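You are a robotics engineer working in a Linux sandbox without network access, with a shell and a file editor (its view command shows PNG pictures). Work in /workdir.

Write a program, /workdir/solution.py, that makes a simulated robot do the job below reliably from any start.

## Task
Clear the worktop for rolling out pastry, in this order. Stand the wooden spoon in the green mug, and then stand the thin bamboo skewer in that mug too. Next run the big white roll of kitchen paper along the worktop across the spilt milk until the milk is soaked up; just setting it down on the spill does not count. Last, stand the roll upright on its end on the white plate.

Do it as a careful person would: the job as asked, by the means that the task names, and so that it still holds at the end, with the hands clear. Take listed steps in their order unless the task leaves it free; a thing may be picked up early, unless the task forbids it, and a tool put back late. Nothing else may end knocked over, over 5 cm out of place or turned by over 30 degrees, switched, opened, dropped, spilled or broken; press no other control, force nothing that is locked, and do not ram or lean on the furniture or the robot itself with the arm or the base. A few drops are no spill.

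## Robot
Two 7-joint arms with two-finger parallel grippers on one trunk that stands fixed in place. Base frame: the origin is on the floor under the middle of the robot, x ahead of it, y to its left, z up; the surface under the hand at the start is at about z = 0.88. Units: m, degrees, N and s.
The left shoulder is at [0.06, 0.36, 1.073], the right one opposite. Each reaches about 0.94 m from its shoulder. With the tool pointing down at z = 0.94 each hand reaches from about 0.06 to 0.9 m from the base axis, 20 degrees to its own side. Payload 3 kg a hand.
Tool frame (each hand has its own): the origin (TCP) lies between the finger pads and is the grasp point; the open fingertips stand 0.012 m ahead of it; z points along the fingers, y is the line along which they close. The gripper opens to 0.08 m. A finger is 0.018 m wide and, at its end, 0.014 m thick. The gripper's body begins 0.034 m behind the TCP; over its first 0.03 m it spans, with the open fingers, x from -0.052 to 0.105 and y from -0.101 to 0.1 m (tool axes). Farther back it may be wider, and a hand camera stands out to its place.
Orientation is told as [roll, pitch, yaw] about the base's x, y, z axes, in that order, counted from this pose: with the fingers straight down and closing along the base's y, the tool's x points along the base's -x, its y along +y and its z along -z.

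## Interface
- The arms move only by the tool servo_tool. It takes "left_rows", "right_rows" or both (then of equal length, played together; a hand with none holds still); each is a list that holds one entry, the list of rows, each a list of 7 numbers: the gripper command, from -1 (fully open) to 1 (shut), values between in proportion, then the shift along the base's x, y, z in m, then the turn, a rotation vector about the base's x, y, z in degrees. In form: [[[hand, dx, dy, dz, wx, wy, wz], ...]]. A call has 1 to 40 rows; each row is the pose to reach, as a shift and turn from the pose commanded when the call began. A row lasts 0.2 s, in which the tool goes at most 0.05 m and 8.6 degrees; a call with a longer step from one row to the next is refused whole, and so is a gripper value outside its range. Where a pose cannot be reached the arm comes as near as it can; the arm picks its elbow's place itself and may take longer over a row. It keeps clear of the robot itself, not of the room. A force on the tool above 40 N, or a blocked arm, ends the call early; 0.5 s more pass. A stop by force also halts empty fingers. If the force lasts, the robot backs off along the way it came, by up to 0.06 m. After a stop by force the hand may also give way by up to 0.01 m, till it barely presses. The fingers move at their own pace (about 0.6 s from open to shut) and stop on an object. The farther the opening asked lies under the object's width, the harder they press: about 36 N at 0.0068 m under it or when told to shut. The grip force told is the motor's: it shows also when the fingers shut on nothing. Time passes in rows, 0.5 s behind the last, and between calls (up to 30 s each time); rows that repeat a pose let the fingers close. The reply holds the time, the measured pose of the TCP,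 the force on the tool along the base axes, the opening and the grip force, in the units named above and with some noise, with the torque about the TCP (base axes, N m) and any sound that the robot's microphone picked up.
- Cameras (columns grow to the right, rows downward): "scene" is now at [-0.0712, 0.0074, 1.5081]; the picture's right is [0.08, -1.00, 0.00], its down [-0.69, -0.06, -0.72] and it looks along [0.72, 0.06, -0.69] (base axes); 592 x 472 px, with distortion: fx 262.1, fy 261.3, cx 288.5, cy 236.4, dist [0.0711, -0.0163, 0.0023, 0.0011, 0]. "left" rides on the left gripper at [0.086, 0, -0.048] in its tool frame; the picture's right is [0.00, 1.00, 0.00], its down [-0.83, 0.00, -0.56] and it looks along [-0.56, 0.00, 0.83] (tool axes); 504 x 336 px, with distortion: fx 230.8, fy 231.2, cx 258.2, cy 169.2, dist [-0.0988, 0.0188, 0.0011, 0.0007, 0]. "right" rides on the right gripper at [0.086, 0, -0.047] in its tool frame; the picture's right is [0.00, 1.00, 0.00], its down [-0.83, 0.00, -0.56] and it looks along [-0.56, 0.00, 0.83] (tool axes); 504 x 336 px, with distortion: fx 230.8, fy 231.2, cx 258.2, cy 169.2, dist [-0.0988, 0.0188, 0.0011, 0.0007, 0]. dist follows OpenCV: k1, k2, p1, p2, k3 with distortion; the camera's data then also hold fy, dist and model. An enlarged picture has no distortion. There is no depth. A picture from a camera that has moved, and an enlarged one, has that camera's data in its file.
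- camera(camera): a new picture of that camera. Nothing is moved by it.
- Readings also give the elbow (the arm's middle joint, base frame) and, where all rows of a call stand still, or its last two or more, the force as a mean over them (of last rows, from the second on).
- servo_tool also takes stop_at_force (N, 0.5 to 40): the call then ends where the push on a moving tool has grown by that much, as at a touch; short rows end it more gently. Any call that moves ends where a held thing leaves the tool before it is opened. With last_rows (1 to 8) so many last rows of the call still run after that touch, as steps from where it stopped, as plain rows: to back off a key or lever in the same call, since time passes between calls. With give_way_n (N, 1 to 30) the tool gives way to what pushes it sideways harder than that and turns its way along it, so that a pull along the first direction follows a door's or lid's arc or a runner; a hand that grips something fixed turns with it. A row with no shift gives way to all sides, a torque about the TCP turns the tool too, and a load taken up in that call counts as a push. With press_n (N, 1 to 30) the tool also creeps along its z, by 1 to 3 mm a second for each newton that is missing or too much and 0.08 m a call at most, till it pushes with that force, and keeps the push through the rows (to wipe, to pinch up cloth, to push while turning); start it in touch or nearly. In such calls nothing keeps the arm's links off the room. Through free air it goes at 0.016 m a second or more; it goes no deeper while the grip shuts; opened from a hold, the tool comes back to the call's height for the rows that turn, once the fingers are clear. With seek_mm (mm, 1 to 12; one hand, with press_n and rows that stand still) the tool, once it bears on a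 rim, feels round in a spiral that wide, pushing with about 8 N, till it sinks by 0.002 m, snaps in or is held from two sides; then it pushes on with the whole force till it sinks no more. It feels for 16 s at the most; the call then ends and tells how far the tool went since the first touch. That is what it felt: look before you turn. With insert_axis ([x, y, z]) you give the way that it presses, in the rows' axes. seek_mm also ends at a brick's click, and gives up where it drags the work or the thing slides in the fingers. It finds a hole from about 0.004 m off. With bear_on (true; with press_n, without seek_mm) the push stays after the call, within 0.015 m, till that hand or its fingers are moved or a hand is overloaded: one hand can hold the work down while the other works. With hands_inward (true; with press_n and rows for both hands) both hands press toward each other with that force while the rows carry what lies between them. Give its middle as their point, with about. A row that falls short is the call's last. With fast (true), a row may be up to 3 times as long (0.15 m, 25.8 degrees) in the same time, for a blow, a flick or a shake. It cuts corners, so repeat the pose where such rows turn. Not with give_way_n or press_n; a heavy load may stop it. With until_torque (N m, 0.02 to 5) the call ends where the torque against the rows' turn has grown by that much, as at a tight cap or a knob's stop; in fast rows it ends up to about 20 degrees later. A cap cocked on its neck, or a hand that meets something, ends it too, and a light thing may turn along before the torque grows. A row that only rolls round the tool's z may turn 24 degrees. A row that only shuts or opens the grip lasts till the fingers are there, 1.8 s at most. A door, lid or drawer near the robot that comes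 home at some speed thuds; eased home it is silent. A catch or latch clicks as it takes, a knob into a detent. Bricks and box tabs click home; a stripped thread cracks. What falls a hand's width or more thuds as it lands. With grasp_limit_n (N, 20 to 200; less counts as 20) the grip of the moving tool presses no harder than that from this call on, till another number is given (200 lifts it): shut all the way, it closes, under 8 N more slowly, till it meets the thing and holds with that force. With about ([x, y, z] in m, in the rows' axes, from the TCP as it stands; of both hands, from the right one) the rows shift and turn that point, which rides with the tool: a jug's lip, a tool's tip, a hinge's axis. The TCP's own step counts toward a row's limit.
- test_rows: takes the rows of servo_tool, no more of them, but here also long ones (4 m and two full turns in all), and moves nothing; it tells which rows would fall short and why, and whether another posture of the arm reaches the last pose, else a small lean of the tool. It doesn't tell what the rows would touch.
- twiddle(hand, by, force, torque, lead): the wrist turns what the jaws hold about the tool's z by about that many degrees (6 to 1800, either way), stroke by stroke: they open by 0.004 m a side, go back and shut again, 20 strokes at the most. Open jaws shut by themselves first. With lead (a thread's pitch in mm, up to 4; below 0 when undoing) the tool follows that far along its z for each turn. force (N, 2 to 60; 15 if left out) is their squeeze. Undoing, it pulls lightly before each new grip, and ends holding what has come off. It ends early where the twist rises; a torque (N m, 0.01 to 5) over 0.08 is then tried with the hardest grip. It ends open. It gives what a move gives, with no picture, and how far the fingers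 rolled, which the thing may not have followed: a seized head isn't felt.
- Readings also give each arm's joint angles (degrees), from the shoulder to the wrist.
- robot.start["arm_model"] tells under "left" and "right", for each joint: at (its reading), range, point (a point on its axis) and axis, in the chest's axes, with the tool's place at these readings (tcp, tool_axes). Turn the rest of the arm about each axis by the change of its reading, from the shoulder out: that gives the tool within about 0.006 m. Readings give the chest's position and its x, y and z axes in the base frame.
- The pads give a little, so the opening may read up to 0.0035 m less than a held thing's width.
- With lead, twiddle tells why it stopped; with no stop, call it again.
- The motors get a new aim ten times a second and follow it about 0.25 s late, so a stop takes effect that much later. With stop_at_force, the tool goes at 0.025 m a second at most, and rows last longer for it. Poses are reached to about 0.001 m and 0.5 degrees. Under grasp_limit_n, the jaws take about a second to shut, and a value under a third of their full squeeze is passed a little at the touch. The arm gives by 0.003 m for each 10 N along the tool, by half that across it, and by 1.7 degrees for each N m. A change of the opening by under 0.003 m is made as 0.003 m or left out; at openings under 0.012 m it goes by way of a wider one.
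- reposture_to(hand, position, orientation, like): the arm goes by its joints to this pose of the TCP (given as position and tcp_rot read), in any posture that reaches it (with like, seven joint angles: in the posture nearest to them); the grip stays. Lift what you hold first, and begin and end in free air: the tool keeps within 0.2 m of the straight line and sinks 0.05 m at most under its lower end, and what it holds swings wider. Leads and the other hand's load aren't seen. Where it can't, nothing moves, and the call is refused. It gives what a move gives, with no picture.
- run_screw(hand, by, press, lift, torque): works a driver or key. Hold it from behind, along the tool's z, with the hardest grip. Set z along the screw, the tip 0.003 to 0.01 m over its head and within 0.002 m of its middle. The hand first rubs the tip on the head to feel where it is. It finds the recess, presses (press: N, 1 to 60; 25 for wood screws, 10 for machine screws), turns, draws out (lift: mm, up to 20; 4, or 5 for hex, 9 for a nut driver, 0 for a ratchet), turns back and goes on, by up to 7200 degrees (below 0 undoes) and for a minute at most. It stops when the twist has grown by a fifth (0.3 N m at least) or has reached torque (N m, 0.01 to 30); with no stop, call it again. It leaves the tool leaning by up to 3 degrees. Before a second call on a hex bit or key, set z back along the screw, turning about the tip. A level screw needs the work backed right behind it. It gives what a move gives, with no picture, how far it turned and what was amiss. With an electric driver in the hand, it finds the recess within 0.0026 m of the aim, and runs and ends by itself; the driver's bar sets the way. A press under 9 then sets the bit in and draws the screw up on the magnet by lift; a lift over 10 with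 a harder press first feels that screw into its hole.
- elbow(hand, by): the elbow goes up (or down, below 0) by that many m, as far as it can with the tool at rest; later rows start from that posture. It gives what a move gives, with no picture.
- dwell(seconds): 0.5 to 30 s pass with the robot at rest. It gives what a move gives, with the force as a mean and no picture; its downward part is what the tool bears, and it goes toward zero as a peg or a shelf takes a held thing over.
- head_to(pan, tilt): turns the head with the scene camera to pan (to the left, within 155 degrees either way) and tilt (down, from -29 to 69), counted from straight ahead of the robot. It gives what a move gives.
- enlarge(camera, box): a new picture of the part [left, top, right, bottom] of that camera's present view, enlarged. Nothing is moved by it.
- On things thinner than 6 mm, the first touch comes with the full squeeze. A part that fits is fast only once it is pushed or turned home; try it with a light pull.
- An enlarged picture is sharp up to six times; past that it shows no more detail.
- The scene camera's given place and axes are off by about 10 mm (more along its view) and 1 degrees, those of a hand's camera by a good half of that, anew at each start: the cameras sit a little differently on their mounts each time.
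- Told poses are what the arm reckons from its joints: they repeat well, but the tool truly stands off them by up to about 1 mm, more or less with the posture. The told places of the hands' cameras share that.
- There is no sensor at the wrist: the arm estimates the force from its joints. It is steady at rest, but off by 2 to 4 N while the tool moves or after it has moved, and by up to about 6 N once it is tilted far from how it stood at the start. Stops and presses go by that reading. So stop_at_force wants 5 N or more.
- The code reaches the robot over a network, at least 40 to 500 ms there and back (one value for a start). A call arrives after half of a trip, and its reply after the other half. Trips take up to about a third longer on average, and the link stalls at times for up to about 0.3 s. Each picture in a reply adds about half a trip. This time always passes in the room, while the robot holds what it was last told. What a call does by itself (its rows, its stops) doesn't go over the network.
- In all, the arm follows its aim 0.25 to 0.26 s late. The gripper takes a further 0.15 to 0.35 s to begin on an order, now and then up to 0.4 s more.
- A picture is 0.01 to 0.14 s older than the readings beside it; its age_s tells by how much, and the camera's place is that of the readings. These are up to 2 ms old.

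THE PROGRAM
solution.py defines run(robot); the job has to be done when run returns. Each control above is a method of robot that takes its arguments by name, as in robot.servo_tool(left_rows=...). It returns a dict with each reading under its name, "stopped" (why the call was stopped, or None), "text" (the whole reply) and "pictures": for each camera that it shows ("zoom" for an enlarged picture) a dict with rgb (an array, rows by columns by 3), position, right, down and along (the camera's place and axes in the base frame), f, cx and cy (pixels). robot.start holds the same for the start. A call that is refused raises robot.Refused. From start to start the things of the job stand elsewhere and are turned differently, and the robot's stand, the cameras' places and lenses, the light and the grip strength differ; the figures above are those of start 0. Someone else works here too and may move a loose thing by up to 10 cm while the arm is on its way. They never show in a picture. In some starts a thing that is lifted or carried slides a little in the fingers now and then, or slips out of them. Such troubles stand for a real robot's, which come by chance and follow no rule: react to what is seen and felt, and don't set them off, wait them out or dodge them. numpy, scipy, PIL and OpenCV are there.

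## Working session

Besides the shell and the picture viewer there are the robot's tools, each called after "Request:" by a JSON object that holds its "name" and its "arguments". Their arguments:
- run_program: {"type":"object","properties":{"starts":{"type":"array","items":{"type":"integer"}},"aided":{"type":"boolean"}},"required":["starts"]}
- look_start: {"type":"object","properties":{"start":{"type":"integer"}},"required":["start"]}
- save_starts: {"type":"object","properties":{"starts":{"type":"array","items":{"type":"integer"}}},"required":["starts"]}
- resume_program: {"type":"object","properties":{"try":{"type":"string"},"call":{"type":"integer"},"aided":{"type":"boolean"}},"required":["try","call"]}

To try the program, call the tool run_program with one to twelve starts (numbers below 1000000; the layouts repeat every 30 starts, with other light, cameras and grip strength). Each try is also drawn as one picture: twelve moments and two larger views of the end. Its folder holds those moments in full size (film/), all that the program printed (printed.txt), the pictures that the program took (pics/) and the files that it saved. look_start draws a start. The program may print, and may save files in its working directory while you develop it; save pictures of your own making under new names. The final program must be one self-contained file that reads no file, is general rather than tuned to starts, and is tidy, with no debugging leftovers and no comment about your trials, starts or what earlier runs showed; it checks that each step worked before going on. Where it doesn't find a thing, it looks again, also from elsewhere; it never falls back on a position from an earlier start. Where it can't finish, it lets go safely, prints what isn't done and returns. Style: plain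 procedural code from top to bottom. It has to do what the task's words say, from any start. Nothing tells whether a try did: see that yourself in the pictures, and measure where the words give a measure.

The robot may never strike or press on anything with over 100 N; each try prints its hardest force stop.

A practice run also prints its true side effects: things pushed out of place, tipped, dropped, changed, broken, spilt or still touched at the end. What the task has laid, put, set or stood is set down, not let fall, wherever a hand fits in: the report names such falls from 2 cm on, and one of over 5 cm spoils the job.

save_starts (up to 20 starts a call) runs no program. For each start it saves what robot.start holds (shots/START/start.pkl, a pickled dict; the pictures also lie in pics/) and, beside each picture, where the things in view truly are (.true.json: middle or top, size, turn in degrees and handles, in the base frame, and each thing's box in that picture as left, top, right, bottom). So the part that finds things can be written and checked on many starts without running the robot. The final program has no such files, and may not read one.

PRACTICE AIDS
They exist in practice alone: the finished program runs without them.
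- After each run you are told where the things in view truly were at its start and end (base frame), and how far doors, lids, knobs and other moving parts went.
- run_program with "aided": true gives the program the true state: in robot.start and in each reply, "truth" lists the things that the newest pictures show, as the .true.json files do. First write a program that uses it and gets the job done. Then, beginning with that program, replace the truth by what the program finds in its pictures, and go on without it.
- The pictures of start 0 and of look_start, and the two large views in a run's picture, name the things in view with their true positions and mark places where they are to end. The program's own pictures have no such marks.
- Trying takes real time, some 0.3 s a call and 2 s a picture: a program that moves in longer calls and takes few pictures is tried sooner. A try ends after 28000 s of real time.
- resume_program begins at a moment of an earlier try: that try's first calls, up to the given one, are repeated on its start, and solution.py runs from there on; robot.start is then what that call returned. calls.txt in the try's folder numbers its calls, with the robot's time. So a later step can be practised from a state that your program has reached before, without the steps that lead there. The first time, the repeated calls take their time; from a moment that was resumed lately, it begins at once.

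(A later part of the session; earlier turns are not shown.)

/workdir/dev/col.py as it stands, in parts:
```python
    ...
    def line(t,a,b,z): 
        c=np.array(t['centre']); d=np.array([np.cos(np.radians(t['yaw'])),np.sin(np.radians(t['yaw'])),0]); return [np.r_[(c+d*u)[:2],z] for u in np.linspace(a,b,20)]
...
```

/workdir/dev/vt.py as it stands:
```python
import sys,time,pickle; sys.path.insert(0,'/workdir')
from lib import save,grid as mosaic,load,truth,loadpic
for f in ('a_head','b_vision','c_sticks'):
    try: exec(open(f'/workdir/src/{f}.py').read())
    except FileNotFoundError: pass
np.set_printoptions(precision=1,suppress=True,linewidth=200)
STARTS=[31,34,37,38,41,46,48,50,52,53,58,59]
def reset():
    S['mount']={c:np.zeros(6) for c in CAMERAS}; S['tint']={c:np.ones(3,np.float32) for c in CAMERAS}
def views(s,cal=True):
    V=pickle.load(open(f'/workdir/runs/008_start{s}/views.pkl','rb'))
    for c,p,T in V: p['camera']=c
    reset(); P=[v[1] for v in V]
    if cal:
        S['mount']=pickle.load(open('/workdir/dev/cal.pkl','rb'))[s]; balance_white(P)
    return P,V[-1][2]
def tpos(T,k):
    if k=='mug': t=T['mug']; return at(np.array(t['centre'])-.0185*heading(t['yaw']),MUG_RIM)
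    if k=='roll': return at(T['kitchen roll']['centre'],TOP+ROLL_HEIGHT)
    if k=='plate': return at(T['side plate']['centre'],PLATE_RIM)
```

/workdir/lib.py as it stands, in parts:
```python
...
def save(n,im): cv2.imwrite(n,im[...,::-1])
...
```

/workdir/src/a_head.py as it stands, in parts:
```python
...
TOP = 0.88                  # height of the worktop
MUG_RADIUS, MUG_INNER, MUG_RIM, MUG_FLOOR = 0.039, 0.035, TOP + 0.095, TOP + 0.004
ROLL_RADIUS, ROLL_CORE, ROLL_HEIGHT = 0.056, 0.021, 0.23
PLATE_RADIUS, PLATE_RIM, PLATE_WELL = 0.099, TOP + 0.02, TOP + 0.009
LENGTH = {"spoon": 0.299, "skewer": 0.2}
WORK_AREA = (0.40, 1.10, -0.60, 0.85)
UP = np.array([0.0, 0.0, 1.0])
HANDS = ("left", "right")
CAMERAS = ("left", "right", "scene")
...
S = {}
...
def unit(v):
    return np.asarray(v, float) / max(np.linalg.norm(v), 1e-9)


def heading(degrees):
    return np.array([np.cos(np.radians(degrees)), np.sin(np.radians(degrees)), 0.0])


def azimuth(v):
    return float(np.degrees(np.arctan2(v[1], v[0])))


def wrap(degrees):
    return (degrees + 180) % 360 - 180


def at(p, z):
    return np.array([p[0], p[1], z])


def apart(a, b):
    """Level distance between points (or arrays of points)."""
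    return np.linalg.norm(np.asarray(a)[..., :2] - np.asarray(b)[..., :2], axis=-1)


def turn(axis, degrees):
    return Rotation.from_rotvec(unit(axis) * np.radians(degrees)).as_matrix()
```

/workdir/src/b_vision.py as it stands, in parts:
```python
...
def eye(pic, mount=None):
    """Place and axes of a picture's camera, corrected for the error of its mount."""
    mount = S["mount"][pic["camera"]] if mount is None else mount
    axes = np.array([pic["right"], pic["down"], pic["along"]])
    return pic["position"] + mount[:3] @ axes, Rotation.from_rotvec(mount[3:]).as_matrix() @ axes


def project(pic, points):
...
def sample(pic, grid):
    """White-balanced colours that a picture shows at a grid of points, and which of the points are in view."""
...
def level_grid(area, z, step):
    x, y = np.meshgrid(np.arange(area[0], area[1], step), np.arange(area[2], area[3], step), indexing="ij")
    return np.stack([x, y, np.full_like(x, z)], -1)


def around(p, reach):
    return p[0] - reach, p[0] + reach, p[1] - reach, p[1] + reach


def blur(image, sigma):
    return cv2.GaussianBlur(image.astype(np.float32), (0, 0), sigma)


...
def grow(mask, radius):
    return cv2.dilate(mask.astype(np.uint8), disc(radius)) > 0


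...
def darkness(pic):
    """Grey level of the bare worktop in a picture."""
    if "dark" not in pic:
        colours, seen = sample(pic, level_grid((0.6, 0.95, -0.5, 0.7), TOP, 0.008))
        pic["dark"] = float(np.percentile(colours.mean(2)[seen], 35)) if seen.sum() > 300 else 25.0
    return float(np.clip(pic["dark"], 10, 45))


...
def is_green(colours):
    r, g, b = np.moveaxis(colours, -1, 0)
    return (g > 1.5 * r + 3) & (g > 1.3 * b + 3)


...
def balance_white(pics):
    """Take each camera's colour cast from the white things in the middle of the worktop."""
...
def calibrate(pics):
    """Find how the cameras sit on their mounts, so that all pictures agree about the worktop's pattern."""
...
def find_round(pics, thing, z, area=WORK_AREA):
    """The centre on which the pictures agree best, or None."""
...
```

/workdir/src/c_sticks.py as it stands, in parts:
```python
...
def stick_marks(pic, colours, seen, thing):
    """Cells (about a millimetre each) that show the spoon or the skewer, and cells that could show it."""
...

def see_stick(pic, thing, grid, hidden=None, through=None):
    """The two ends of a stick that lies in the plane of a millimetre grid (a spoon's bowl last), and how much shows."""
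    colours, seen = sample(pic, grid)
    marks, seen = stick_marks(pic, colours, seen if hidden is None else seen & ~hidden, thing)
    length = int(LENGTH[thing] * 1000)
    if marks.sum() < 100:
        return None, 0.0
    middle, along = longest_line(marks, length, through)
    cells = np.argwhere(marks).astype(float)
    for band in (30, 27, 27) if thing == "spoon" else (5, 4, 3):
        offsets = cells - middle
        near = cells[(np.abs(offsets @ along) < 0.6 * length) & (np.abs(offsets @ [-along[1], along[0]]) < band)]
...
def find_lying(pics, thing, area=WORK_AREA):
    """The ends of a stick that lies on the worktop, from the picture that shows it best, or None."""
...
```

```bash
cd /workdir; cat >> src/c_sticks.py <<'E'
def find_held(pics, thing, position, rotation):
    """Foot and upward direction, in tool axes, of the stick between the pads, or None."""
    down, ahead = np.meshgrid(np.arange(-0.1, 0.33, 0.001), np.arange(-0.2, 0.2, 0.001), indexing="ij")
    grid = position - down[..., None] * rotation[:, 0] + ahead[..., None] * rotation[:, 2]
    best, merit = None, 0.25
    for pic in pics:
        if abs(unit(eye(pic)[0] - position) @ rotation[:, 1]) > 0.3:
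            ends, share = see_stick(pic, thing, grid, np.hypot(down, ahead) < 0.06, np.array([100, 208]), down < 0)
            if share > merit:
                best, merit = (ends - position) @ rotation, share
    if best is None:
        return None
    foot, top = best[np.argsort(best[:, 0])]
    return (foot, unit(top - foot)) if np.linalg.norm(foot) < LENGTH[thing] + 0.01 else None


def find_standing(pics, thing, mug):
    """Foot and top of a stick that at least two pictures show standing in the mug, or None."""
    spots = level_grid(around((0, 0), MUG_INNER), 0, 0.003)
    room = MUG_INNER - (0.005 if thing == "spoon" else 0)
    feet, mouths = [s[apart(s, (0, 0)) < room] for s in (spots[1::2, 1::2], spots)]
    foot = np.repeat(at(mug, MUG_FLOOR) + feet, len(mouths), 0)
    way = np.tile(mug + mouths, (len(feet), 1)) - foot
    way /= np.linalg.norm(way, axis=1, keepdims=True)
    points = foot[:, None] + way[:, None] * np.linspace(0.1, LENGTH[thing] - 0.012, 14)[None, :, None]
    scores = []
    for pic in pics:
        origin, axes = eye(pic)
        centre = mug + 0.06 * UP
        offsets = np.moveaxis(np.mgrid[-250:251, -250:251], 0, -1) * 0.001
        marks = stick_marks(pic, *sample(pic, centre + offsets @ axes[:2]), thing)[0]
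        rays = (points - origin) @ axes.T
        middle = (centre - origin) @ axes.T
        cells = 250 + 1000 * (rays[..., :2] * middle[2] / np.maximum(rays[..., 2:], 1e-3) - middle[:2])
        cells = np.clip(cells, 0, 500).round().astype(int)
        scores.append(blur(grow(marks, 1), 1.5)[cells[..., 0], cells[..., 1]].mean(1))
    scores = np.sort(scores, 0)
    total = scores.sum(0) + scores[-2]
    best = total > total.max() - 0.05
    log("standing", thing, scores[:, total.argmax()])  #DBG
    if scores[-2, best].mean() < 0.45:
        return None
    return foot[best].mean(0) + np.outer([0, LENGTH[thing]], unit(way[best].mean(0)))


E
python3 - <<'E'
p='/workdir/src/c_sticks.py'; s=open(p).read()
s=s.replace('''def see_stick(pic, thing, grid, hidden=None, through=None):''','''def see_stick(pic, thing, grid, hidden=False, through=None):''')
s=s.replace('seen if hidden is None else seen & ~hidden, thing)','seen & ~np.asarray(hidden), thing)')
s=s.replace('see_stick(pic, thing, grid, np.hypot(down, ahead) < 0.06, np.array([100, 208]), down < 0)','see_stick(pic, thing, grid, down < 0.03, np.array([100, 208]))')
open(p,'w').write(s)
E
cat > src/d_map.py <<'E'
# ---------------------------------------------------------------- the worktop from above

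MAP_STEP = 0.004
MAP = level_grid(WORK_AREA, TOP, MAP_STEP)


def on_map(layer, points):
    cells = ((np.asarray(points)[..., :2] - MAP[0, 0, :2]) / MAP_STEP).round().astype(int)
    return layer[np.clip(cells[..., 0], 0, MAP.shape[0] - 1), np.clip(cells[..., 1], 0, MAP.shape[1] - 1)]


def off_segment(points, start, end):
    """Level distance of points from a straight stretch."""
    offset, way = points[..., :2] - start[..., :2], end[..., :2] - start[..., :2]
    share = np.clip((offset * way).sum(-1) / np.maximum((way * way).sum(-1), 1e-12), 0, 1)
    return np.linalg.norm(offset - share[..., None] * way, axis=-1)


def behind(pic, points, top, radius):
    """Which points an upright cylinder hides in a picture."""
    origin = eye(pic)[0]
    share = np.clip((top[2] - points[..., 2:]) / (origin[2] - points[..., 2:]), 0, 1)
    return off_segment(top, points, points + share * (origin - points)) < radius


def worktop_views(pics):
    """Per picture: the map's colours in units of the bare worktop's grey, and the cells in plain sight."""
    colours, plain = [], []
    for pic in pics:
        shown, seen = sample(pic, MAP)
        seen &= ~behind(pic, MAP, S["roll"], ROLL_RADIUS + 0.005) & ~behind(pic, MAP, S["mug"], MUG_RADIUS + 0.004)
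        if pic["camera"] != "scene":
            seen &= project(pic, MAP)[..., 1] < pic["cy"] + 0.25 * pic["f"]     # the fingers fill the rest
        colours.append(shown / darkness(pic))
        plain.append(seen)
    return np.array(colours), np.array(plain)


def milky_cells(pics):
    """Cells that look like milk in most pictures that show them, and cells that any picture shows."""
    colours, plain = worktop_views(pics)
    grey = colours.mean(3)
    white = plain & (grey > 3) & (colours[..., 0] - colours[..., 2] < 0.12 * grey)
    return white.sum(0) > 0.6 * plain.sum(0), plain.any(0)


def find_handle(pics):
    """Level direction in which the mug's handle stands out."""
    angles = np.arange(0, 360, 5)
    points = np.array([[at(S["mug"], z) + r * heading(a) for r, z in ((0.055, TOP + 0.076), (0.066, TOP + 0.068), (0.072, TOP + 0.05))]
                       for a in angles])
    green, count = np.zeros(len(angles)), np.ones(len(angles))
    for pic in pics:
        colours, seen = sample(pic, points)
        origin = eye(pic)[0]
        ground = origin + (points - origin) * (origin[2] - TOP) / (origin[2] - points[..., 2:])
        seen &= ~behind(pic, ground, S["mug"], MUG_RADIUS + 0.003) & ~behind(pic, points, S["roll"], ROLL_RADIUS)
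        green += (is_green(colours) & seen).sum(1)
        count += seen.sum(1)
    share = green / count
    return heading(angles[(share + np.roll(share, 1) + np.roll(share, -1)).argmax()])


def map_worktop(pics):
    """Note the front edge, the spilt milk and the things that stand in the way."""
    colours, plain = worktop_views([pic for pic in pics if eye(pic)[0][0] > 0.5])
    bare = (plain & (colours.mean(3) < 2.2)).sum(0) > 0.55 * plain.sum(0)
    middle = plain.any(0) & (np.abs(MAP[..., 1] - 0.15) < 0.5)
    front = ((bare & middle).sum(1) - 0.4 * middle.sum(1))[MAP[:, 0, 0] < 0.72]
    S["edge"] = MAP[np.cumsum(front).argmin() + 1, 0, 0]

    milky = milky_cells(pics)[0] & (MAP[..., 0] > S["edge"]) & (apart(MAP, S["plate"]) > PLATE_RADIUS + 0.01)
    count, labels = cv2.connectedComponents(milky.astype(np.uint8))
    sizes = np.bincount(labels[milky & (MAP[..., 0] < 0.9) & (np.abs(MAP[..., 1] - 0.1) < 0.4)], minlength=count)
    S["milk"] = milky & (labels == sizes.argmax())
    S["spill"] = grow(S["milk"], 4)

    known = grow(S["milk"], 2) | (MAP[..., 0] < S["edge"] + 0.015)
    for thing, radius in (("mug", 0.085), ("roll", ROLL_RADIUS + 0.015), ("plate", PLATE_RADIUS + 0.02)):
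        known |= apart(MAP, S[thing]) < radius
    for thing, radius in (("spoon", 0.035), ("skewer", 0.012)):
        known |= off_segment(MAP, *S[thing]) < radius
    sure = (plain & (colours.mean(3) > 1.8)).sum(0) > 0.7 * plain.sum(0)
    S["clutter"] = sure & ~known & (plain.sum(0) > 1)
    S["handle"] = find_handle(pics)
    return S["milk"].sum() * MAP_STEP ** 2 > 0.002


E
cat > src/e_robot.py <<'E'
# ---------------------------------------------------------------- moving and looking

SHOULDER = {"left": np.array([0.06, 0.36, 1.073]), "right": np.array([0.06, -0.36, 1.073])}
SIDE = {"left": 1, "right": -1}
REACH = 0.708               # from shoulder to wrist, a little short of the stretched arm
CRUISE = TOP + 0.33         # at this height the fingers pass over the roll and the standing spoon
FINGERS_DOWN = np.diag([-1.0, 1.0, -1.0])

# Hand, place and yaw from which its camera overlooks the worktop; the last of each hand is where it waits.
VIEWPOINTS = [("right", (0.62, -0.15, 1.27), 0), ("right", (0.64, -0.14, 1.25), -60), ("right", (0.6, -0.2, 1.25), 150),
              ("right", (0.64, -0.2, 1.25), 70), ("right", (0.54, -0.36, 1.27), 45),
              ("left", (0.62, 0.25, 1.22), 0), ("left", (0.66, 0.25, 1.21), 90), ("left", (0.68, 0.25, 1.21), -90),
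              ("left", (0.66, 0.3, 1.21), -150), ("left", (0.58, 0.45, 1.24), -40)]


def wrist(yaw, pitch=0):
    """Tool axes: fingers down with the camera facing toward yaw, then raised by pitch with the camera on top."""
    return turn(UP, yaw) @ turn([0, 1, 0], pitch) @ FINGERS_DOWN


def act(name, **arguments):
    reply = getattr(S["robot"], name)(**arguments)
    if "left_position" in reply:
        S["now"] = reply
    return reply


def pose(hand):
    angles = S["now"][hand + "_tcp_rot"]
    return np.array(S["now"][hand + "_position"]), Rotation.from_euler("xyz", angles, degrees=True).as_matrix() @ FINGERS_DOWN


def opening(hand):
    return S["now"][hand + "_opening"]


def spare_reach(hand, position, rotation):
    offset = position - 0.207 * rotation[:, 2] - SHOULDER[hand]
    along = offset @ rotation[:, 2]
    return REACH - np.hypot(along, np.linalg.norm(offset - np.multiply.outer(along, rotation[:, 2]), axis=-1) - 0.088)


def drawn_in(hand, position, rotation):
    """The position, moved toward the shoulder as far as the arm needs."""
    for _ in range(60):
        if spare_reach(hand, position, rotation) < 0:
            position = position + 0.005 * unit(at(SHOULDER[hand] - position, 0))
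    return position


def twist(hand, position, yaw):
    """A yaw as the last joint has to take it: from the arm's own direction, within that joint's single turn."""
    return wrap(SIDE[hand] * (yaw - azimuth(position - SHOULDER[hand])) + 18) - 18


def move(hand, *waypoints, step=0.03, level=False, **options):
    """Lead the tool through (position, rotation) waypoints; level keeps height and attitude. False if it was stopped."""
    position, rotation = pose(hand)
    path = []
    for goal, facing in waypoints:
        yaw, new_yaw = azimuth(rotation[:, 1]) - 90, azimuth(facing[:, 1]) - 90
        swing = wrap(new_yaw - yaw)
        if abs(swing) > 25:
            wanted = SIDE[hand] * (twist(hand, goal, new_yaw) - twist(hand, position, yaw))
            swing += 360 * round((wanted - swing) / 360)
        rest = Rotation.from_matrix(turn(UP, -swing) @ facing @ rotation.T).as_rotvec(degrees=True)
        count = int(max(np.linalg.norm(goal - position) / step, (abs(swing) + np.linalg.norm(rest)) / min(7.5, 400 * step))) + 1
        path += [(position + (goal - position) * share,
                  turn(UP, swing * share) @ Rotation.from_rotvec(rest * share, degrees=True).as_matrix() @ rotation)
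                 for share in np.arange(1, count + 1) / count]
        position, rotation = goal, facing
    path.append(path[-1])
    for first in range(0, len(path), 22):
        position, rotation = pose(hand)
        rows = np.array([[S["grip"][hand], *(p - position), *Rotation.from_matrix(r @ rotation.T).as_rotvec(degrees=True)]
                         for p, r in path[first:first + 22]])
        if level:
            rows[:, 3:] = 0
        reply = act("servo_tool", **{hand + "_rows": [rows.tolist()]}, **options)
        trace(hand, reply)  #DBG
        if reply["stopped"] or "out of reach" in reply["text"]:
            return False
    return True


def shift(hand, by, **options):
    position, rotation = pose(hand)
    return move(hand, (position + by, rotation), **options)


def travel(hand, goal, facing):
    """Go up, across above everything, and down to the goal."""
    position, rotation = pose(hand)
    goal = np.array(goal, float)
    up, over = [(drawn_in(hand, at(p, max(p[2], CRUISE)), r), r) for p, r in ((position, rotation), (goal, facing))]
    return move(hand, up, over, (drawn_in(hand, goal, facing), facing), step=0.04)


def set_fingers(hand, width):
    S["grip"][hand] = float(np.clip(1 - width / 0.04, -1, 1))
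    reply = act("servo_tool", **{hand + "_rows": [[[S["grip"][hand], 0, 0, 0, 0, 0, 0]] * 3]})
    trace(hand, reply)  #DBG


def raise_elbow(hand):
    """Turning far round swings the elbow aside; bring it back over the arm."""
    position, elbow = pose(hand)[0], np.array(S["now"][hand + "_elbow"])
    if off_segment(elbow, 2 * SHOULDER[hand] - position, position) > 0.07:
        act("elbow", hand=hand, by=0.1)


def park(hand):
    place, yaw = [(place, yaw) for owner, place, yaw in VIEWPOINTS if owner == hand][-1]
    travel(hand, place, wrist(yaw))
    raise_elbow(hand)


def snap(camera):
    S["picture"][camera] = dict(act("camera", camera=camera)["pictures"][camera], camera=camera)
    return S["picture"][camera]


def closeup(points, margin):
    """An enlarged scene picture of these points and what is within the margin of them."""
    whole = S["picture"]["scene"]
    corners = np.array(np.meshgrid(*[[-margin, margin]] * 2, 0)).reshape(3, -1).T @ eye(whole)[1]
    uv = project(whole, np.reshape(points, (-1, 1, 3)) + corners).reshape(-1, 2)
    size = np.array(whole["rgb"].shape[1::-1])
    low = np.clip(uv.min(0), 0, size - 24)
    box = [int(v) for v in (*low, *np.clip(uv.max(0), low + 24, size))]
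    return dict(act("enlarge", camera="scene", box=box)["pictures"]["zoom"], camera="scene", dark=darkness(whole))


def overview():
    """The left and the right half of the worktop, enlarged."""
    return [closeup([[x, y, TOP] for x in (0.5, 1.0) for y in half], 0.04) for half in ((0.1, 0.8), (-0.5, 0.25))]


def search(finder):
    """Look from one viewpoint after another with the empty hands, until the finder makes something of the pictures."""
    pics = overview() + [snap(hand) for hand in HANDS]
    found = finder(pics)
    for hand in HANDS:
        if found is None and S["grip"][hand] < 1:
            park(hand)
    for hand, place, yaw in VIEWPOINTS[::-1]:
        if found is None and max(S["grip"].values()) < 1:
            travel(hand, place, wrist(yaw))
            pics = pics[-3:] + [snap(hand)]
            found = finder(pics)
            park(hand)
    return found


def locate(thing, cameras=(), height=None):
    """Look anew for the mug, the roll or the plate, first near its last place. True if it was found."""
    place = S[thing] if height is None else at(S[thing], height)
    margin = 0.24 if thing == "plate" else 0.18
    pics = [closeup(place, margin)] + [snap(camera) for camera in cameras]
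    found = find_round(pics, thing, place[2], around(place, margin + 0.04))
    if found is None:
        found = search(lambda more: find_round(more, thing, place[2]))
    log("locate", thing, found, None if found is None else round(1000 * apart(found, place), 1))  #DBG
    if found is not None:
        S[thing] = found
    return found is not None


def survey():
    """Look over the worktop from all viewpoints, calibrate the cameras and find everything."""
    pics = overview() + [S["picture"][hand] for hand in HANDS]
    for hand, place, yaw in VIEWPOINTS:
        travel(hand, place, wrist(yaw))
        pics.append(snap(hand))
    keep("survey", pics)  #DBG
    balance_white(pics)
    if not calibrate(pics):
        return False
    for thing, z in (("mug", MUG_RIM), ("roll", TOP + ROLL_HEIGHT), ("plate", PLATE_RIM)):
        S[thing] = find_round(pics, thing, z)
    for thing in LENGTH:
        S[thing] = find_lying(pics, thing)
    log("survey", {k: S[k] for k in ("mug", "roll", "plate", "spoon", "skewer")})  #DBG
    return all(S[thing] is not None for thing in ("mug", "roll", "plate", *LENGTH)) and map_worktop(pics)


E
cat > src/f_stand.py <<'E'
# ---------------------------------------------------------------- standing the spoon and the skewer in the mug

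GRIP_AT = {"spoon": 0.224, "skewer": 0.165}                  # from the foot
GRIP_WIDTH = {"spoon": (0.006, 0.018), "skewer": (0.0012, 0.006)}


def holding_stick(thing):
    return GRIP_WIDTH[thing][0] < opening("left") < GRIP_WIDTH[thing][1]


def tall_things(points):
    """How far the points are, seen from above, from the roll, the mug and a spoon standing in it."""
    room = np.minimum(apart(points, S["roll"]) - ROLL_RADIUS, apart(points, S["mug"]) - MUG_RADIUS)
    if "spoon" in S["standing"]:
        room = np.minimum(room, off_segment(points, *(at(S["mug"], 0) + S["standing"]["spoon"])))
    return room


def plan_grasp(thing):
    """Grasp point and tool axes for the lying stick, with the camera over the end that will be on top."""
    options = []
    for top, foot in [S[thing]] if thing == "spoon" else [S[thing], S[thing][::-1]]:
        yaw = azimuth(foot - top)
        for nearer in (0, 0.012, 0.024):
            point = foot - (GRIP_AT[thing] - nearer) * heading(yaw)
            turned = twist("left", point, yaw)
            facing = wrist(yaw + np.clip(turned, -184, 148) - turned)
            if thing == "spoon":        # leaning back lifts the far side of the gripper over the utensils there
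                facing = turn(np.cross(point - SHOULDER["left"], UP), 8) @ facing
            body = point + level_grid((-0.06, 0.115, -0.11, 0.11), 0, 0.006) @ facing.T
            cost = (on_map(S["clutter"], body).mean() * 20 + (tall_things(body) < 0.01).mean() * 60 + 10 * nearer
                    + 5 * (point[0] < S["edge"] + 0.012) + 5 * (spare_reach("left", at(point, TOP), facing) < 0)
                    + on_map(grow(S["milk"], 5), point) + abs(np.clip(turned, -170, 120) - turned) / 30 + abs(turned - 90) / 900)
            options.append((cost, at(point, TOP), facing))
    return min(options, key=lambda option: option[0])[1:]


def locate_lying(thing):
    """Look anew for the lying stick, first near its last place. True if it was found."""
    middle = S[thing].mean(0)
    found = find_lying([snap("left"), closeup(middle, 0.22)], thing, around(middle, 0.28))
    if found is None:
        found = search(lambda pics: find_lying(pics, thing))
    log("lying", thing, found)  #DBG
    if found is not None:
        S[thing] = found
    return found is not None


def pick_stick(thing):
    """Take the stick up from the worktop with the left hand."""
    set_fingers("left", 0.036)
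    point, facing = plan_grasp(thing)
    travel("left", point + 0.12 * UP, facing)
    for _ in range(4):
        if not locate_lying(thing):
            return False
        point, facing = plan_grasp(thing)
        position, rotation = pose("left")
        if apart(position, point) < 0.03 and rotation[:, 0] @ facing[:, 0] > 0.95 and position[2] < TOP + 0.15:
            break
        travel("left", point + 0.12 * UP, facing)
    if not move("left", (point + 0.07 * UP, facing), (point + 0.03 * UP, facing), step=0.015):
        return False
    if thing == "spoon":
        move("left", (point + 0.0165 * UP, facing), step=0.003, stop_at_force=8)
    else:
        move("left", (point + 0.016 * UP, facing), step=0.005)
        move("left", (point + 0.009 * UP, facing), step=0.002, stop_at_force=5)
        shift("left", 0.0005 * UP)
    set_fingers("left", 0)
    return holding_stick(thing) and shift("left", 0.03 * UP, step=0.01) and holding_stick(thing)


def approach_yaw(thing):
    """The yaw in which the level hand comes to the mug: from the front left, clear of the roll and of the spoon."""
    options = []
    for aside in range(20, 80, 5):
        yaw = azimuth(S["mug"] - SHOULDER["left"]) - aside + 180
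        facing = wrist(yaw, 90)
        body = S["mug"] + level_grid((0.06, 0.3, -0.11, 0.11), 0, 0.01) @ turn(UP, yaw).T
        tight = max(0, 0.04 - tall_things(body[apart(body, S["mug"]) > 0.09]).min())
        leaning = at(S["mug"], TOP + GRIP_AT[thing] + 0.07) - (0.03 if thing == "spoon" else 0) * heading(yaw)
        options.append((abs(aside - 42) / 1000 + 3 * tight + 5 * max(0, -spare_reach("left", leaning, facing)), yaw))
    return min(options)[1]


def measure_held(thing):
    """Look at the stick in the left hand and note how it sits in the fingers."""
    position, rotation = pose("left")
    pics = [closeup([position, position - LENGTH[thing] * rotation[:, 0]], 0.07)]
    held = find_held(pics, thing, position, rotation)
    if held is None:
        held = find_held([snap("right")], thing, position, rotation)
    log("held", thing, held)  #DBG
    if held is not None:
        S["held"] = held
    return held is not None


def stick_pose(foot, yaw, lean=0):
    """The tool pose that puts the held stick's foot there, with the stick upright or leaning away from the hand."""
    offset, way = S["held"]
    facing = wrist(yaw, 90 - lean + np.degrees(np.arctan2(way[2], way[0])))
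    return foot - facing @ offset, facing


def raise_stick(thing, yaw):
    """Over the free part of the worktop, turn the held stick upright."""
    position, rotation = pose("left")
    place = np.array([S["edge"] + 0.15, max(0.34, S["roll"][1] + 0.34), TOP + 0.13])
    S["held"] = np.array([-GRIP_AT[thing], 0, 0.01]), np.array([1.0, 0, 0])
    if not move("left", (drawn_in("left", at(position, place[2]), rotation), rotation), (place, wrist(90))):
        return False
    raise_elbow("left")
    rising = [(at(place, max(place[2], TOP + 0.08 + GRIP_AT[thing] * np.sin(np.radians(pitch)))),
               wrist(90 + wrap(yaw - 90) * pitch / 90, pitch)) for pitch in (30, 60, 90)]
    return move("left", *rising) and holding_stick(thing)


def entry_spot(thing):
    """Where the foot goes down into the mug, from the mug's axis: the skewer takes the widest gap beside the spoon."""
    if thing == "spoon":
        return np.zeros(3)
    spots = level_grid(around((0, 0), MUG_INNER), 0, 0.001).reshape(-1, 3)
    foot, top = S["standing"]["spoon"]
    room = MUG_INNER - apart(spots, (0, 0))
    for along in np.arange(0, 0.2, 0.005):
        width = max(0.007, 0.023 * np.sqrt(max(0, 1 - ((along - 0.038) / 0.038) ** 2)))
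        room = np.minimum(room, apart(spots, foot + along * unit(top - foot)) - width)
    return spots[(room - 0.03 * spots[:, 0]).argmax()]


def lower_into_mug(thing):
    """Bring the held stick over the mug, stand it on the mug's floor and lean it nearly to where it will rest."""
    if not (raise_stick(thing, approach_yaw(thing)) and locate("mug", ["right"])):
        return False
    measure_held(thing)
    for _ in range(5):
        yaw, foot = approach_yaw(thing), S["mug"] + entry_spot(thing) + 0.035 * UP
        position, facing = stick_pose(foot, yaw)
        here, rotation = pose("left")
        if not move("left", (at(here, max(here[2], position[2])), rotation), (position, facing), step=0.02):
            return False
        if not (holding_stick(thing) and locate("mug", ["right"]) and measure_held(thing)):
            return False
        here, rotation = pose("left")
        if np.linalg.norm(here + rotation @ S["held"][0] - (S["mug"] + entry_spot(thing) + 0.035 * UP)) < 0.012:
            break
    spot, away = S["mug"] + entry_spot(thing), -heading(yaw)
    if not move("left", stick_pose(spot + 0.02 * UP, yaw), step=0.008):
        return False
    if thing == "spoon":
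        foot = at(spot - 0.02 * away, MUG_FLOOR)
        entered = move("left", stick_pose(spot - 0.06 * UP, yaw), stick_pose(foot + 0.008 * UP, yaw, 24), step=0.005, stop_at_force=9)
        if entered:
            move("left", stick_pose(foot - 0.004 * UP, yaw, 24), step=0.002, stop_at_force=5)
    else:
        foot = at(spot, MUG_FLOOR + 0.003)
        move("left", stick_pose(foot, yaw), stick_pose(foot, yaw, 7), step=0.005, stop_at_force=9)
    here, rotation = pose("left")
    log("foot", here + rotation @ S["held"][0] - at(S["mug"], MUG_FLOOR))  #DBG
    return not holding_stick(thing) or (here + rotation @ S["held"][0])[2] < MUG_FLOOR + 0.018


def back_away():
    """Open the left hand and draw it back from the stick."""
    set_fingers("left", 0.04)
    rotation = pose("left")[1]
    shift("left", -0.11 * rotation[:, 2] + 0.01 * UP, step=0.015)


def stands_in_mug(thing, pics=None):
    pics = pics or [closeup(S["mug"] + 0.05 * UP, 0.19), snap("left"), snap("right")]
    ends = find_standing(pics, thing, S["mug"])
    log("stands", thing, None if ends is None else ends - at(S["mug"], 0))  #DBG
    if ends is not None:
        S["standing"][thing] = ends - at(S["mug"], 0)
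    return ends is not None


def lay_stick_down(thing):
    """Lay a stick that is still in the hand back on the free part of the worktop."""
    position, rotation = pose("left")
    place = np.array([S["edge"] + 0.1, 0.3, TOP + 0.13])
    if rotation[2, 2] > -0.9:
        height = max(position[2], MUG_RIM + LENGTH[thing])
        move("left", (at(position, height), rotation), (at(place, height), rotation), (at(place, height), wrist(90)))
        position, rotation = place, wrist(90)
    move("left", (at(position, TOP + 0.07), rotation))
    move("left", (at(position, TOP + 0.015), rotation), step=0.004, stop_at_force=6)


def stand_in_mug(thing):
    """Stand the spoon or the skewer in the mug; if it gets away, find it and take it up again."""
    for _ in range(6):
        picked = pick_stick(thing)
        placed = picked and lower_into_mug(thing)
        log("attempt", thing, picked, placed)  #DBG
        if holding_stick(thing) and not placed:
            lay_stick_down(thing)
        back_away()
        if picked and locate("mug", ["left", "right"]) and stands_in_mug(thing):
            return True
        park("left")
        if picked and locate("mug", HANDS) and stands_in_mug(thing):
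            return True
        if not locate_lying(thing):
            return False
    return False


E
cat > src/g_roll.py <<'E'
# ---------------------------------------------------------------- the roll

WALL = 0.0375               # from the roll's axis to the middle of its wall, where the fingers take it
GRIP_DEPTH = 0.026          # of the tool's origin under the roll's top
SOAKS = 0.05                # radius within which the roll's end surely takes up milk
DROPS = 2e-4                # so much milk (m^2) counts as a few drops


def holding_roll(hand):
    return S["grip"][hand] == 1 and 0.02 < opening(hand) < 0.042


def roll_reach(hand, centres, side=None):
    """Spare reach of a hand that holds the roll standing at these places, on the given side or on its own."""
    toward = (SHOULDER[hand] - centres) * [1, 1, 0]
    side = toward / np.linalg.norm(toward, axis=-1, keepdims=True) if side is None else side
    return spare_reach(hand, (centres + WALL * side) * [1, 1, 0] + (TOP + ROLL_HEIGHT - GRIP_DEPTH) * UP, FINGERS_DOWN)


def take_roll(hand):
    """Grip the roll's wall from above, one finger in its core. Gives the direction from its axis to the hand, or None."""
    for _ in range(5):
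        set_fingers(hand, 0.052)
        side = unit(at(SHOULDER[hand] - S["roll"], 0))
        facing = wrist(wrap(2 * azimuth(side) + 180) / 2)
        above = S["roll"] + WALL * side + 0.05 * UP
        if apart(pose(hand)[0], above) > 0.015:
            travel(hand, above, facing)
        before = S["roll"]
        if not locate("roll", [hand], before[2]):
            return None
        if apart(S["roll"], before) > 0.015:
            continue
        grip = S["roll"] + WALL * side
        move(hand, (grip + 0.02 * UP, facing), step=0.01)
        if move(hand, (grip - GRIP_DEPTH * UP, facing), step=0.004, stop_at_force=8):
            set_fingers(hand, 0)
            if holding_roll(hand):
                return side
        release_roll(hand)
    return None


def release_roll(hand):
    set_fingers(hand, 0.052)
    position, rotation = pose(hand)
    clear = position - (GRIP_DEPTH + 0.02) * rotation[:, 2]
    move(hand, (clear, rotation), step=0.008)
    move(hand, (drawn_in(hand, clear + 0.03 * UP, rotation), rotation), step=0.015)


def roll_room():
    """For each cell of the map, by how much the roll standing there would stay clear of everything."""
    room = cv2.distanceTransform((~S["clutter"]).astype(np.uint8), cv2.DIST_L2, 5) * MAP_STEP
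    room = np.minimum(room, apart(MAP, S["mug"]) - MUG_RADIUS)
    room = np.minimum(room, off_segment(MAP, S["mug"], S["mug"] + 0.07 * S["handle"]) - 0.009)
    room = np.minimum(room, apart(MAP, S["plate"]) - PLATE_RADIUS)
    for thing, ends in S["standing"].items():
        room = np.minimum(room, off_segment(MAP, *(at(S["mug"], 0) + ends)) - (0.01 if thing == "spoon" else -0.01))
    return np.minimum(room - ROLL_RADIUS - 0.007, MAP[..., 0] - S["edge"] - 0.05)


def straight_runs(room, start):
    """The places to which the roll can slide in a straight line."""
    goals = MAP[::2, ::2][(room > 0)[::2, ::2] & (apart(MAP[::2, ::2], start) < 0.4)]
    between = start + (goals - start)[:, None] * np.linspace(0, 1, 40)[None, :, None]
    return goals[on_map(room, between).min(1) > min(0, on_map(room, start)) - 0.002]


def plan_strokes(hand, side):
    """Corners of a path over all the milk that this hand can get at, ending where both hands reach the roll."""
    room = np.minimum(roll_room(), roll_reach(hand, MAP, side))
    path, milk = [at(S["roll"], TOP)], MAP[S["milk"]]
    for _ in range(14):
        goals = straight_runs(room, path[-1])
        if len(milk) == 0 or len(goals) == 0:
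            break
        goals = goals[apart(goals, milk.mean(0)) < apart(milk, milk.mean(0)).max() + SOAKS]
        covered = np.array([off_segment(milk, path[-1], goal) < SOAKS for goal in goals]).reshape(len(goals), len(milk))
        if not covered.any():
            break
        best = (covered.sum(1) / (apart(goals, path[-1]) + 0.25)).argmax()
        path.append(goals[best])
        milk = milk[~covered[best]]
    rest = np.array([S["edge"] + 0.08, MAP[S["spill"]][:, 1].min() - 0.05, TOP])
    for _ in range(3):
        goals = straight_runs(room, path[-1])
        if len(goals):
            short = sum(np.maximum(0, 0.02 - roll_reach(either, goals)) for either in HANDS)
            goal = goals[(apart(goals, rest) + 10 * short + 3 * np.maximum(0, 0.02 - on_map(room, goals))).argmin()]
            if apart(goal, path[-1]) > 0.015:
                path.append(goal)
    return path[1:], len(MAP[S["milk"]]) - len(milk)


def wipe(hand):
    """Take the roll, run it along the worktop over the milk within this hand's reach and leave it standing."""
    side = take_roll(hand)
    if side is None:
        return False
    locate("mug", [other for other in HANDS if other != hand])
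    path = plan_strokes(hand, side)[0]
    log("path", hand, np.array(path)[:, :2].tolist() if path else None)  #DBG
    shift(hand, 0.003 * UP, step=0.002)
    shift(hand, -0.008 * UP, step=0.002, stop_at_force=5)
    for corner in path:
        position, rotation = pose(hand)
        if not (holding_roll(hand) and move(hand, (at(corner + WALL * side, position[2]), rotation), step=0.014, level=True)):
            break
    S["roll"] = at(pose(hand)[0] - WALL * side, S["roll"][2])
    release_roll(hand)
    park(hand)
    return locate("roll", HANDS)


def look_at_milk():
    """Note what is left of the milk; a cell that no picture shows stays as it was unless the roll stands on it."""
    spill = MAP[S["spill"]]
    milky, shown = milky_cells([closeup(spill[::20], 0.03), snap("left"), snap("right")])
    S["milk"] = S["spill"] & np.where(shown, milky, S["milk"] & (apart(MAP, S["roll"]) > SOAKS))
    log("milk left cm2", S["milk"].sum() * MAP_STEP ** 2 * 1e4, "unseen", (S["milk"] & ~shown).sum())  #DBG
    return S["milk"].sum() * MAP_STEP ** 2


def soak_up_milk():
    """Wipe, with whichever hand gets at more of the milk, until no more than a few drops are left."""
    for _ in range(7):
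        if not (locate("roll", HANDS) and locate("plate", ["right"])):
            return False
        merit = {}
        for hand in HANDS:
            if roll_reach(hand, S["roll"]) > 0.012:
                merit[hand] = plan_strokes(hand, unit(at(SHOULDER[hand] - S["roll"], 0)))[1]
        hand = max(merit, key=merit.get) if merit else max(HANDS, key=lambda either: roll_reach(either, S["roll"]))
        log("merit", merit)  #DBG
        if len(merit) == 2 and merit[hand] == 0:
            break
        if not wipe(hand):
            return False
        if look_at_milk() < DROPS:
            return True
    return look_at_milk() < 3 * DROPS


def roll_on_plate():
    top = PLATE_WELL + ROLL_HEIGHT
    return locate("plate", ["right"]) and locate("roll", HANDS, top) and apart(S["roll"], S["plate"]) < 0.025


def roll_pose(foot, side, upright, lean):
    """The tool pose that holds the roll with the middle of its lower end there, its top leaning toward the hand."""
    tilt = turn(np.cross(UP, side), lean)
    lift = ROLL_RADIUS * np.sin(np.radians(lean))
    return foot + lift * UP + tilt @ (WALL * side + (ROLL_HEIGHT - GRIP_DEPTH) * UP), tilt @ upright


def stand_roll_on_plate():
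    """Carry the roll to the plate and set it down in the middle."""
    for _ in range(4):
        hand = max(HANDS, key=lambda either: roll_reach(either, S["plate"]))
        if roll_reach(hand, S["roll"]) < -0.005 and not wipe(max(HANDS, key=lambda either: roll_reach(either, S["roll"]))):
            return False
        side = take_roll(hand)
        if side is None:
            return False
        upright, height = pose(hand)[1], PLATE_RIM + 0.018
        lean = 0
        while lean < 12 and spare_reach(hand, *roll_pose(at(S["plate"], height), side, upright, lean)) < 0:
            lean += 1
        carried = move(hand, roll_pose(at(S["roll"], height), side, upright, 0), step=0.01)
        for _ in range(3):
            target = S["plate"]
            carried = carried and move(hand, roll_pose(at(target, height), side, upright, lean), step=0.015)
            if not (carried and holding_roll(hand) and locate("plate")) or apart(S["plate"], target) < 0.008:
                break
        if holding_roll(hand):
            shift(hand, -0.05 * UP, step=0.003, stop_at_force=5)
        S["roll"] = at(pose(hand)[0] - WALL * side, PLATE_WELL + ROLL_HEIGHT)
        release_roll(hand)
        park(hand)
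        if roll_on_plate():
            return True
        if apart(S["roll"], S["plate"]) > PLATE_RADIUS + 0.04 and not locate("roll", HANDS, TOP + ROLL_HEIGHT):
            return False
    return False


E
cat > src/h_run.py <<'E'
# ---------------------------------------------------------------- the job

def run(robot):
    S.clear()
    S.update(robot=robot, now=robot.start, standing={}, grip={hand: -1.0 for hand in HANDS},
             mount={camera: np.zeros(6) for camera in CAMERAS},
             tint={camera: np.ones(3, np.float32) for camera in CAMERAS},
             picture={camera: dict(robot.start["pictures"][camera], camera=camera) for camera in CAMERAS})
    steps = [("find the things on the worktop", lambda: survey() or survey()),
             ("stand the spoon in the mug", lambda: stand_in_mug("spoon")),
             ("stand the skewer in the mug", lambda: stand_in_mug("skewer")),
             ("soak up the milk", lambda: park("left") or soak_up_milk()),
             ("stand the roll on the plate", stand_roll_on_plate)]
    while steps and steps[0][1]():
        log("DONE", steps[0][0])  #DBG
        steps.pop(0)
    undone = [name for name, _ in steps]
    if not undone:
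        locate("mug", HANDS)
        undone = [f"keep the {thing} standing in the mug" for thing in LENGTH if not stands_in_mug(thing)]
    print("Not done: " + "; ".join(undone) if undone else "The job is done.")
E
cat > src/dbg.py <<'E'
import pickle as _pickle
np.set_printoptions(precision=4, suppress=True, linewidth=200)
def log(*a):
    if "robot" in S:
        with open("log.txt", "a") as f: print("%.1f" % S["now"]["time"], *[str(x).replace("\n", "") for x in a], file=f)
def trace(hand, r):
    extra = [l for l in r["text"].split("\n") if "reach" in l or "sound" in l or "heard" in l]
    log("   ", hand[0], r[hand + "_position"], r[hand + "_tcp_rot"], "F", r[hand + "_wrist_force"], "op", r[hand + "_opening"], "q", [round(q) for q in r[hand + "_joint angles"]], r["stopped"] or "", *extra)
def keep(name, x):
    _pickle.dump(x, open(name + ".pkl", "wb"))


E
cat > build.sh <<'E'
#!/bin/bash
cd /workdir/src
if [ "$1" = final ]; then cat a_head.py b_vision.py c_sticks.py d_map.py e_robot.py f_stand.py g_roll.py h_run.py | grep -v '#DBG' > ../solution.py
else cat a_head.py dbg.py b_vision.py c_sticks.py d_map.py e_robot.py f_stand.py g_roll.py h_run.py > ../solution.py; fi
python3 -m py_compile ../solution.py && wc -l ../solution.py
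E
chmod +x build.sh; ./build.sh
sed -i "s/for f in ('a_head','b_vision','c_sticks'):/for f in ('a_head','dbg','b_vision','c_sticks','d_map','e_robot','f_stand','g_roll'):/" dev/vt.py
cat > dev/t4.py <<'E'
exec(open('/workdir/dev/vt.py').read())
ims=[]
def draw(paths=()):
    im=np.zeros(MAP.shape,np.uint8); im[MAP[...,0]>=S['edge']]=40; im[roll_room()>0]=(0,60,0); im[S['milk']]=200; im[S['clutter']]=(255,0,0)
    im=cv2.resize(im,None,fx=1.5,fy=1.5,interpolation=cv2.INTER_NEAREST)
    px=lambda p:(int((p[1]-WORK_AREA[2])/MAP_STEP*1.5),int((p[0]-WORK_AREA[0])/MAP_STEP*1.5))
    for k,r in (('mug',MUG_RADIUS),('roll',ROLL_RADIUS),('plate',PLATE_RADIUS)): cv2.circle(im,px(S[k]),int(r/MAP_STEP*1.5),(0,255,255),1)
    cv2.line(im,px(S['mug']),px(S['mug']+.077*S['handle']),(0,255,0),2)
    for k in LENGTH: cv2.line(im,px(S[k][0]),px(S[k][1]),(255,180,0),1)
    for path,c in zip(paths,((0,0,255),(255,0,255))):
        q=[S['roll']]+path
        for a,b in zip(q,q[1:]): cv2.line(im,px(a),px(b),c,1)
    return im[::-1,::-1]
if __name__=='__main__':
  for s in STARTS:
    P,T=views(s); P=[P[i] for i in (0,1,3,4,5,6,7,8,9,10,11,13,14)]; S['standing']={}
    for k,z in (("mug", MUG_RIM), ("roll", TOP + ROLL_HEIGHT), ("plate", PLATE_RIM)): S[k]=find_round(P,k,z)
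    for k in LENGTH: S[k]=find_lying(P,k)
    ok=map_worktop(P); t=time.time()
    R=[plan_strokes(h,unit(at(SHOULDER[h]-S['roll'],0))) for h in HANDS]
    print(s,ok,'edge %.3f'%S['edge'],'milk',S['milk'].sum(),'handle err',wrap(azimuth(S['handle'])-T['mug']['yaw']),[r[1] for r in R],[round(roll_reach(h,S['roll']),3) for h in HANDS],'%.1f'%(time.time()-t))
    ims.append(draw([r[0] for r in R]))
  save('/tmp/m.png',mosaic(ims,3))
E
python3 dev/t4.py
```

```text
1120 ../solution.py
31 True edge 0.504 milk 1719 handle err -16.99999999999997 [1719, 1719] [np.float64(0.116), np.float64(0.193)] 0.5
34 True edge 0.552 milk 1705 handle err 0.0 [1705, 1704] [np.float64(0.052), np.float64(0.185)] 0.6
37 True edge 0.552 milk 1713 handle err -4.0 [1713, 1674] [np.float64(0.024), np.float64(0.123)] 0.6
38 True edge 0.552 milk 1672 handle err -6.0 [1671, 1629] [np.float64(0.005), np.float64(0.088)] 0.5
41 True edge 0.504 milk 1699 handle err -14.0 [1699, 1699] [np.float64(-0.002), np.float64(0.121)] 0.3
46 True edge 0.604 milk 1713 handle err 97.0 [1713, 1631] [np.float64(0.002), np.float64(0.121)] 0.4
48 True edge 0.552 milk 1719 handle err -25.99999999999997 [1719, 1718] [np.float64(0.075), np.float64(0.187)] 0.6
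50 True edge 0.552 milk 1648 handle err -5.0 [1648, 1623] [np.float64(-0.007), np.float64(0.07)] 0.4
52 True edge 0.504 milk 1623 handle err 28.0 [1623, 1623] [np.float64(0.064), np.float64(0.183)] 0.4
53 True edge 0.504 milk 1550 handle err -4.000000000000028 [1550, 1550] [np.float64(0.058), np.float64(0.117)] 0.3
58 True edge 0.552 milk 1676 handle err 13.0 [1674, 1639] [np.float64(-0.026), np.float64(0.177)] 0.4
59 True edge 0.504 milk 1715 handle err 8.0 [1715, 1715] [np.float64(0.119), np.float64(0.196)] 0.5
```

View /tmp/m.png

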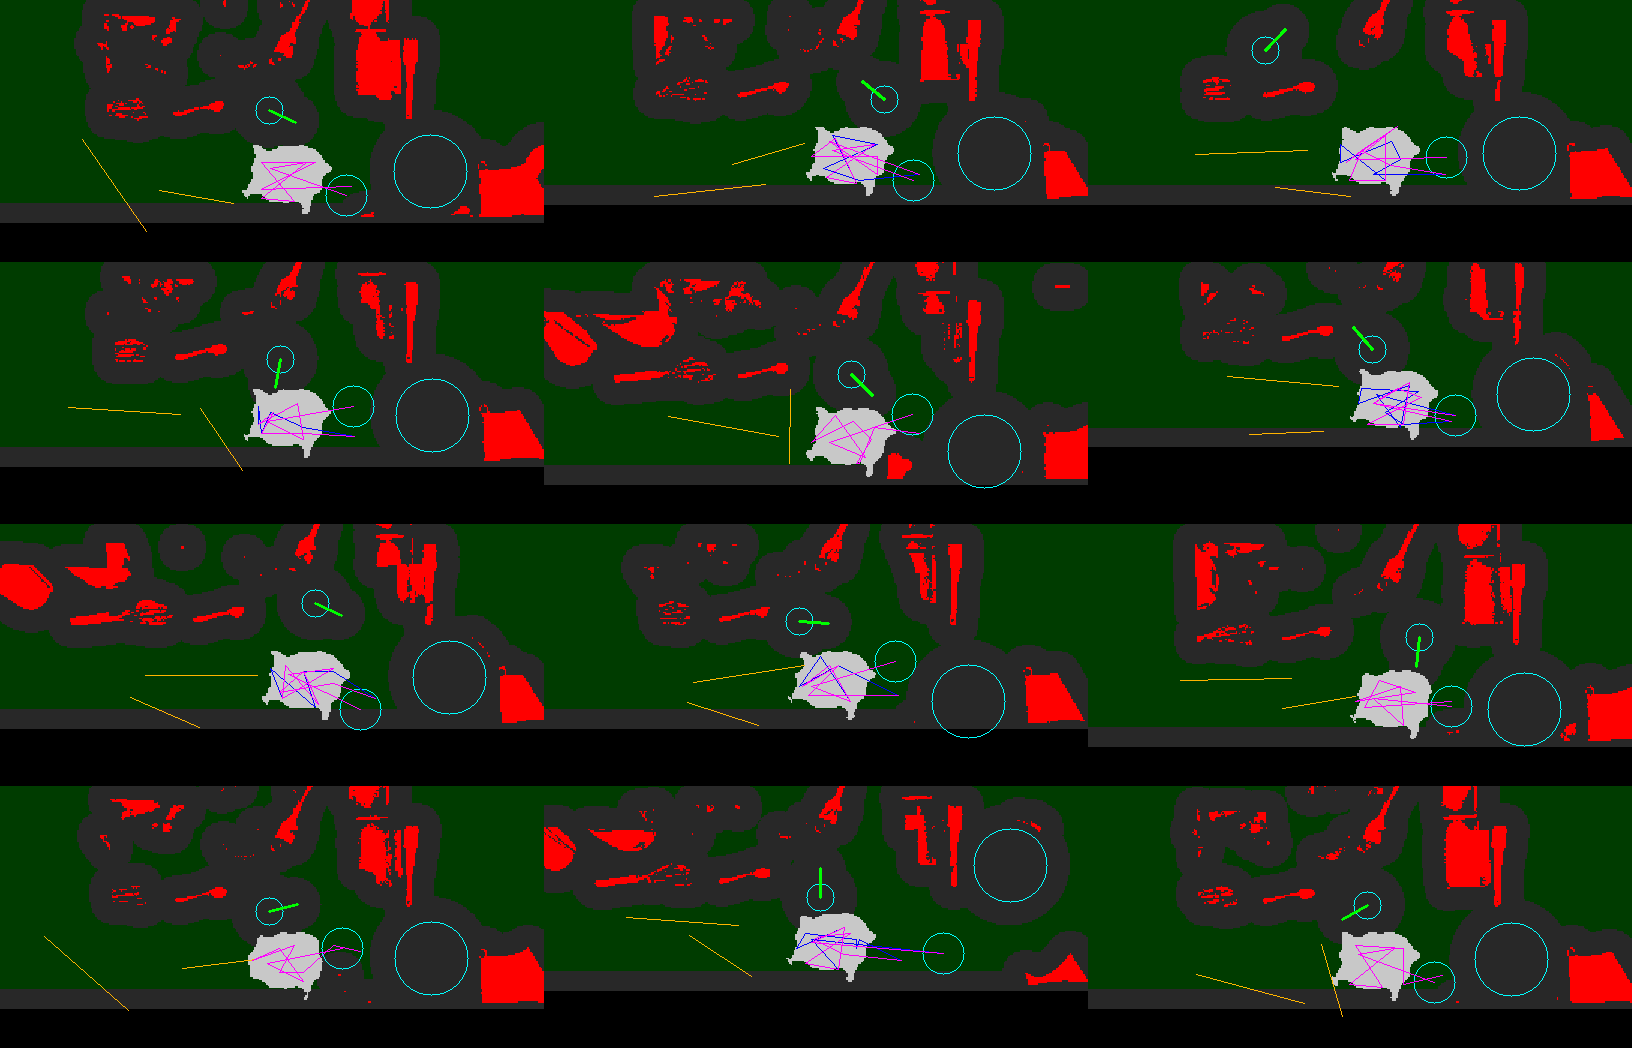

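```bash
cd /workdir; cat > dev/t5.py <<'E'
exec(open('/workdir/dev/vt.py').read())
ims=[]
for s in (46,48,52):
    P,T=views(s); m=tpos(T,'mug'); d=heading(T['mug']['yaw'])
    for i in (4,5,6,10,11,13):
        p=P[i]; o,A=eye(p); off=np.moveaxis(np.mgrid[-110:110:.75,-110:110:.75],0,-1)[...,::-1]*.001; c=at(m,.93)
        im,seen=sample(p,c+off@A[:2]); im=np.clip(im*2,0,255).astype(np.uint8); g=is_green(sample(p,c+off@A[:2])[0]); im[grow(g,1)&~g]=(255,0,255); im[~seen]=0
        im=np.ascontiguousarray(im)
        for r,z in ((0.055, TOP + 0.076), (0.066, TOP + 0.068), (0.072, TOP + 0.05),(.066,TOP+.032)):
            q=(at(m,z)+r*d-o)@A.T; mid=(c-o)@A.T; uv=(q[:2]*mid[2]/q[2]-mid[:2])*1000/.75+110/.75
            cv2.circle(im,(int(uv[0]),int(uv[1])),1,(255,255,0),-1)
        ims.append(im)
save('/tmp/m.png',mosaic(ims,6))
E
python3 dev/t5.py
```

```text
(no output)
```

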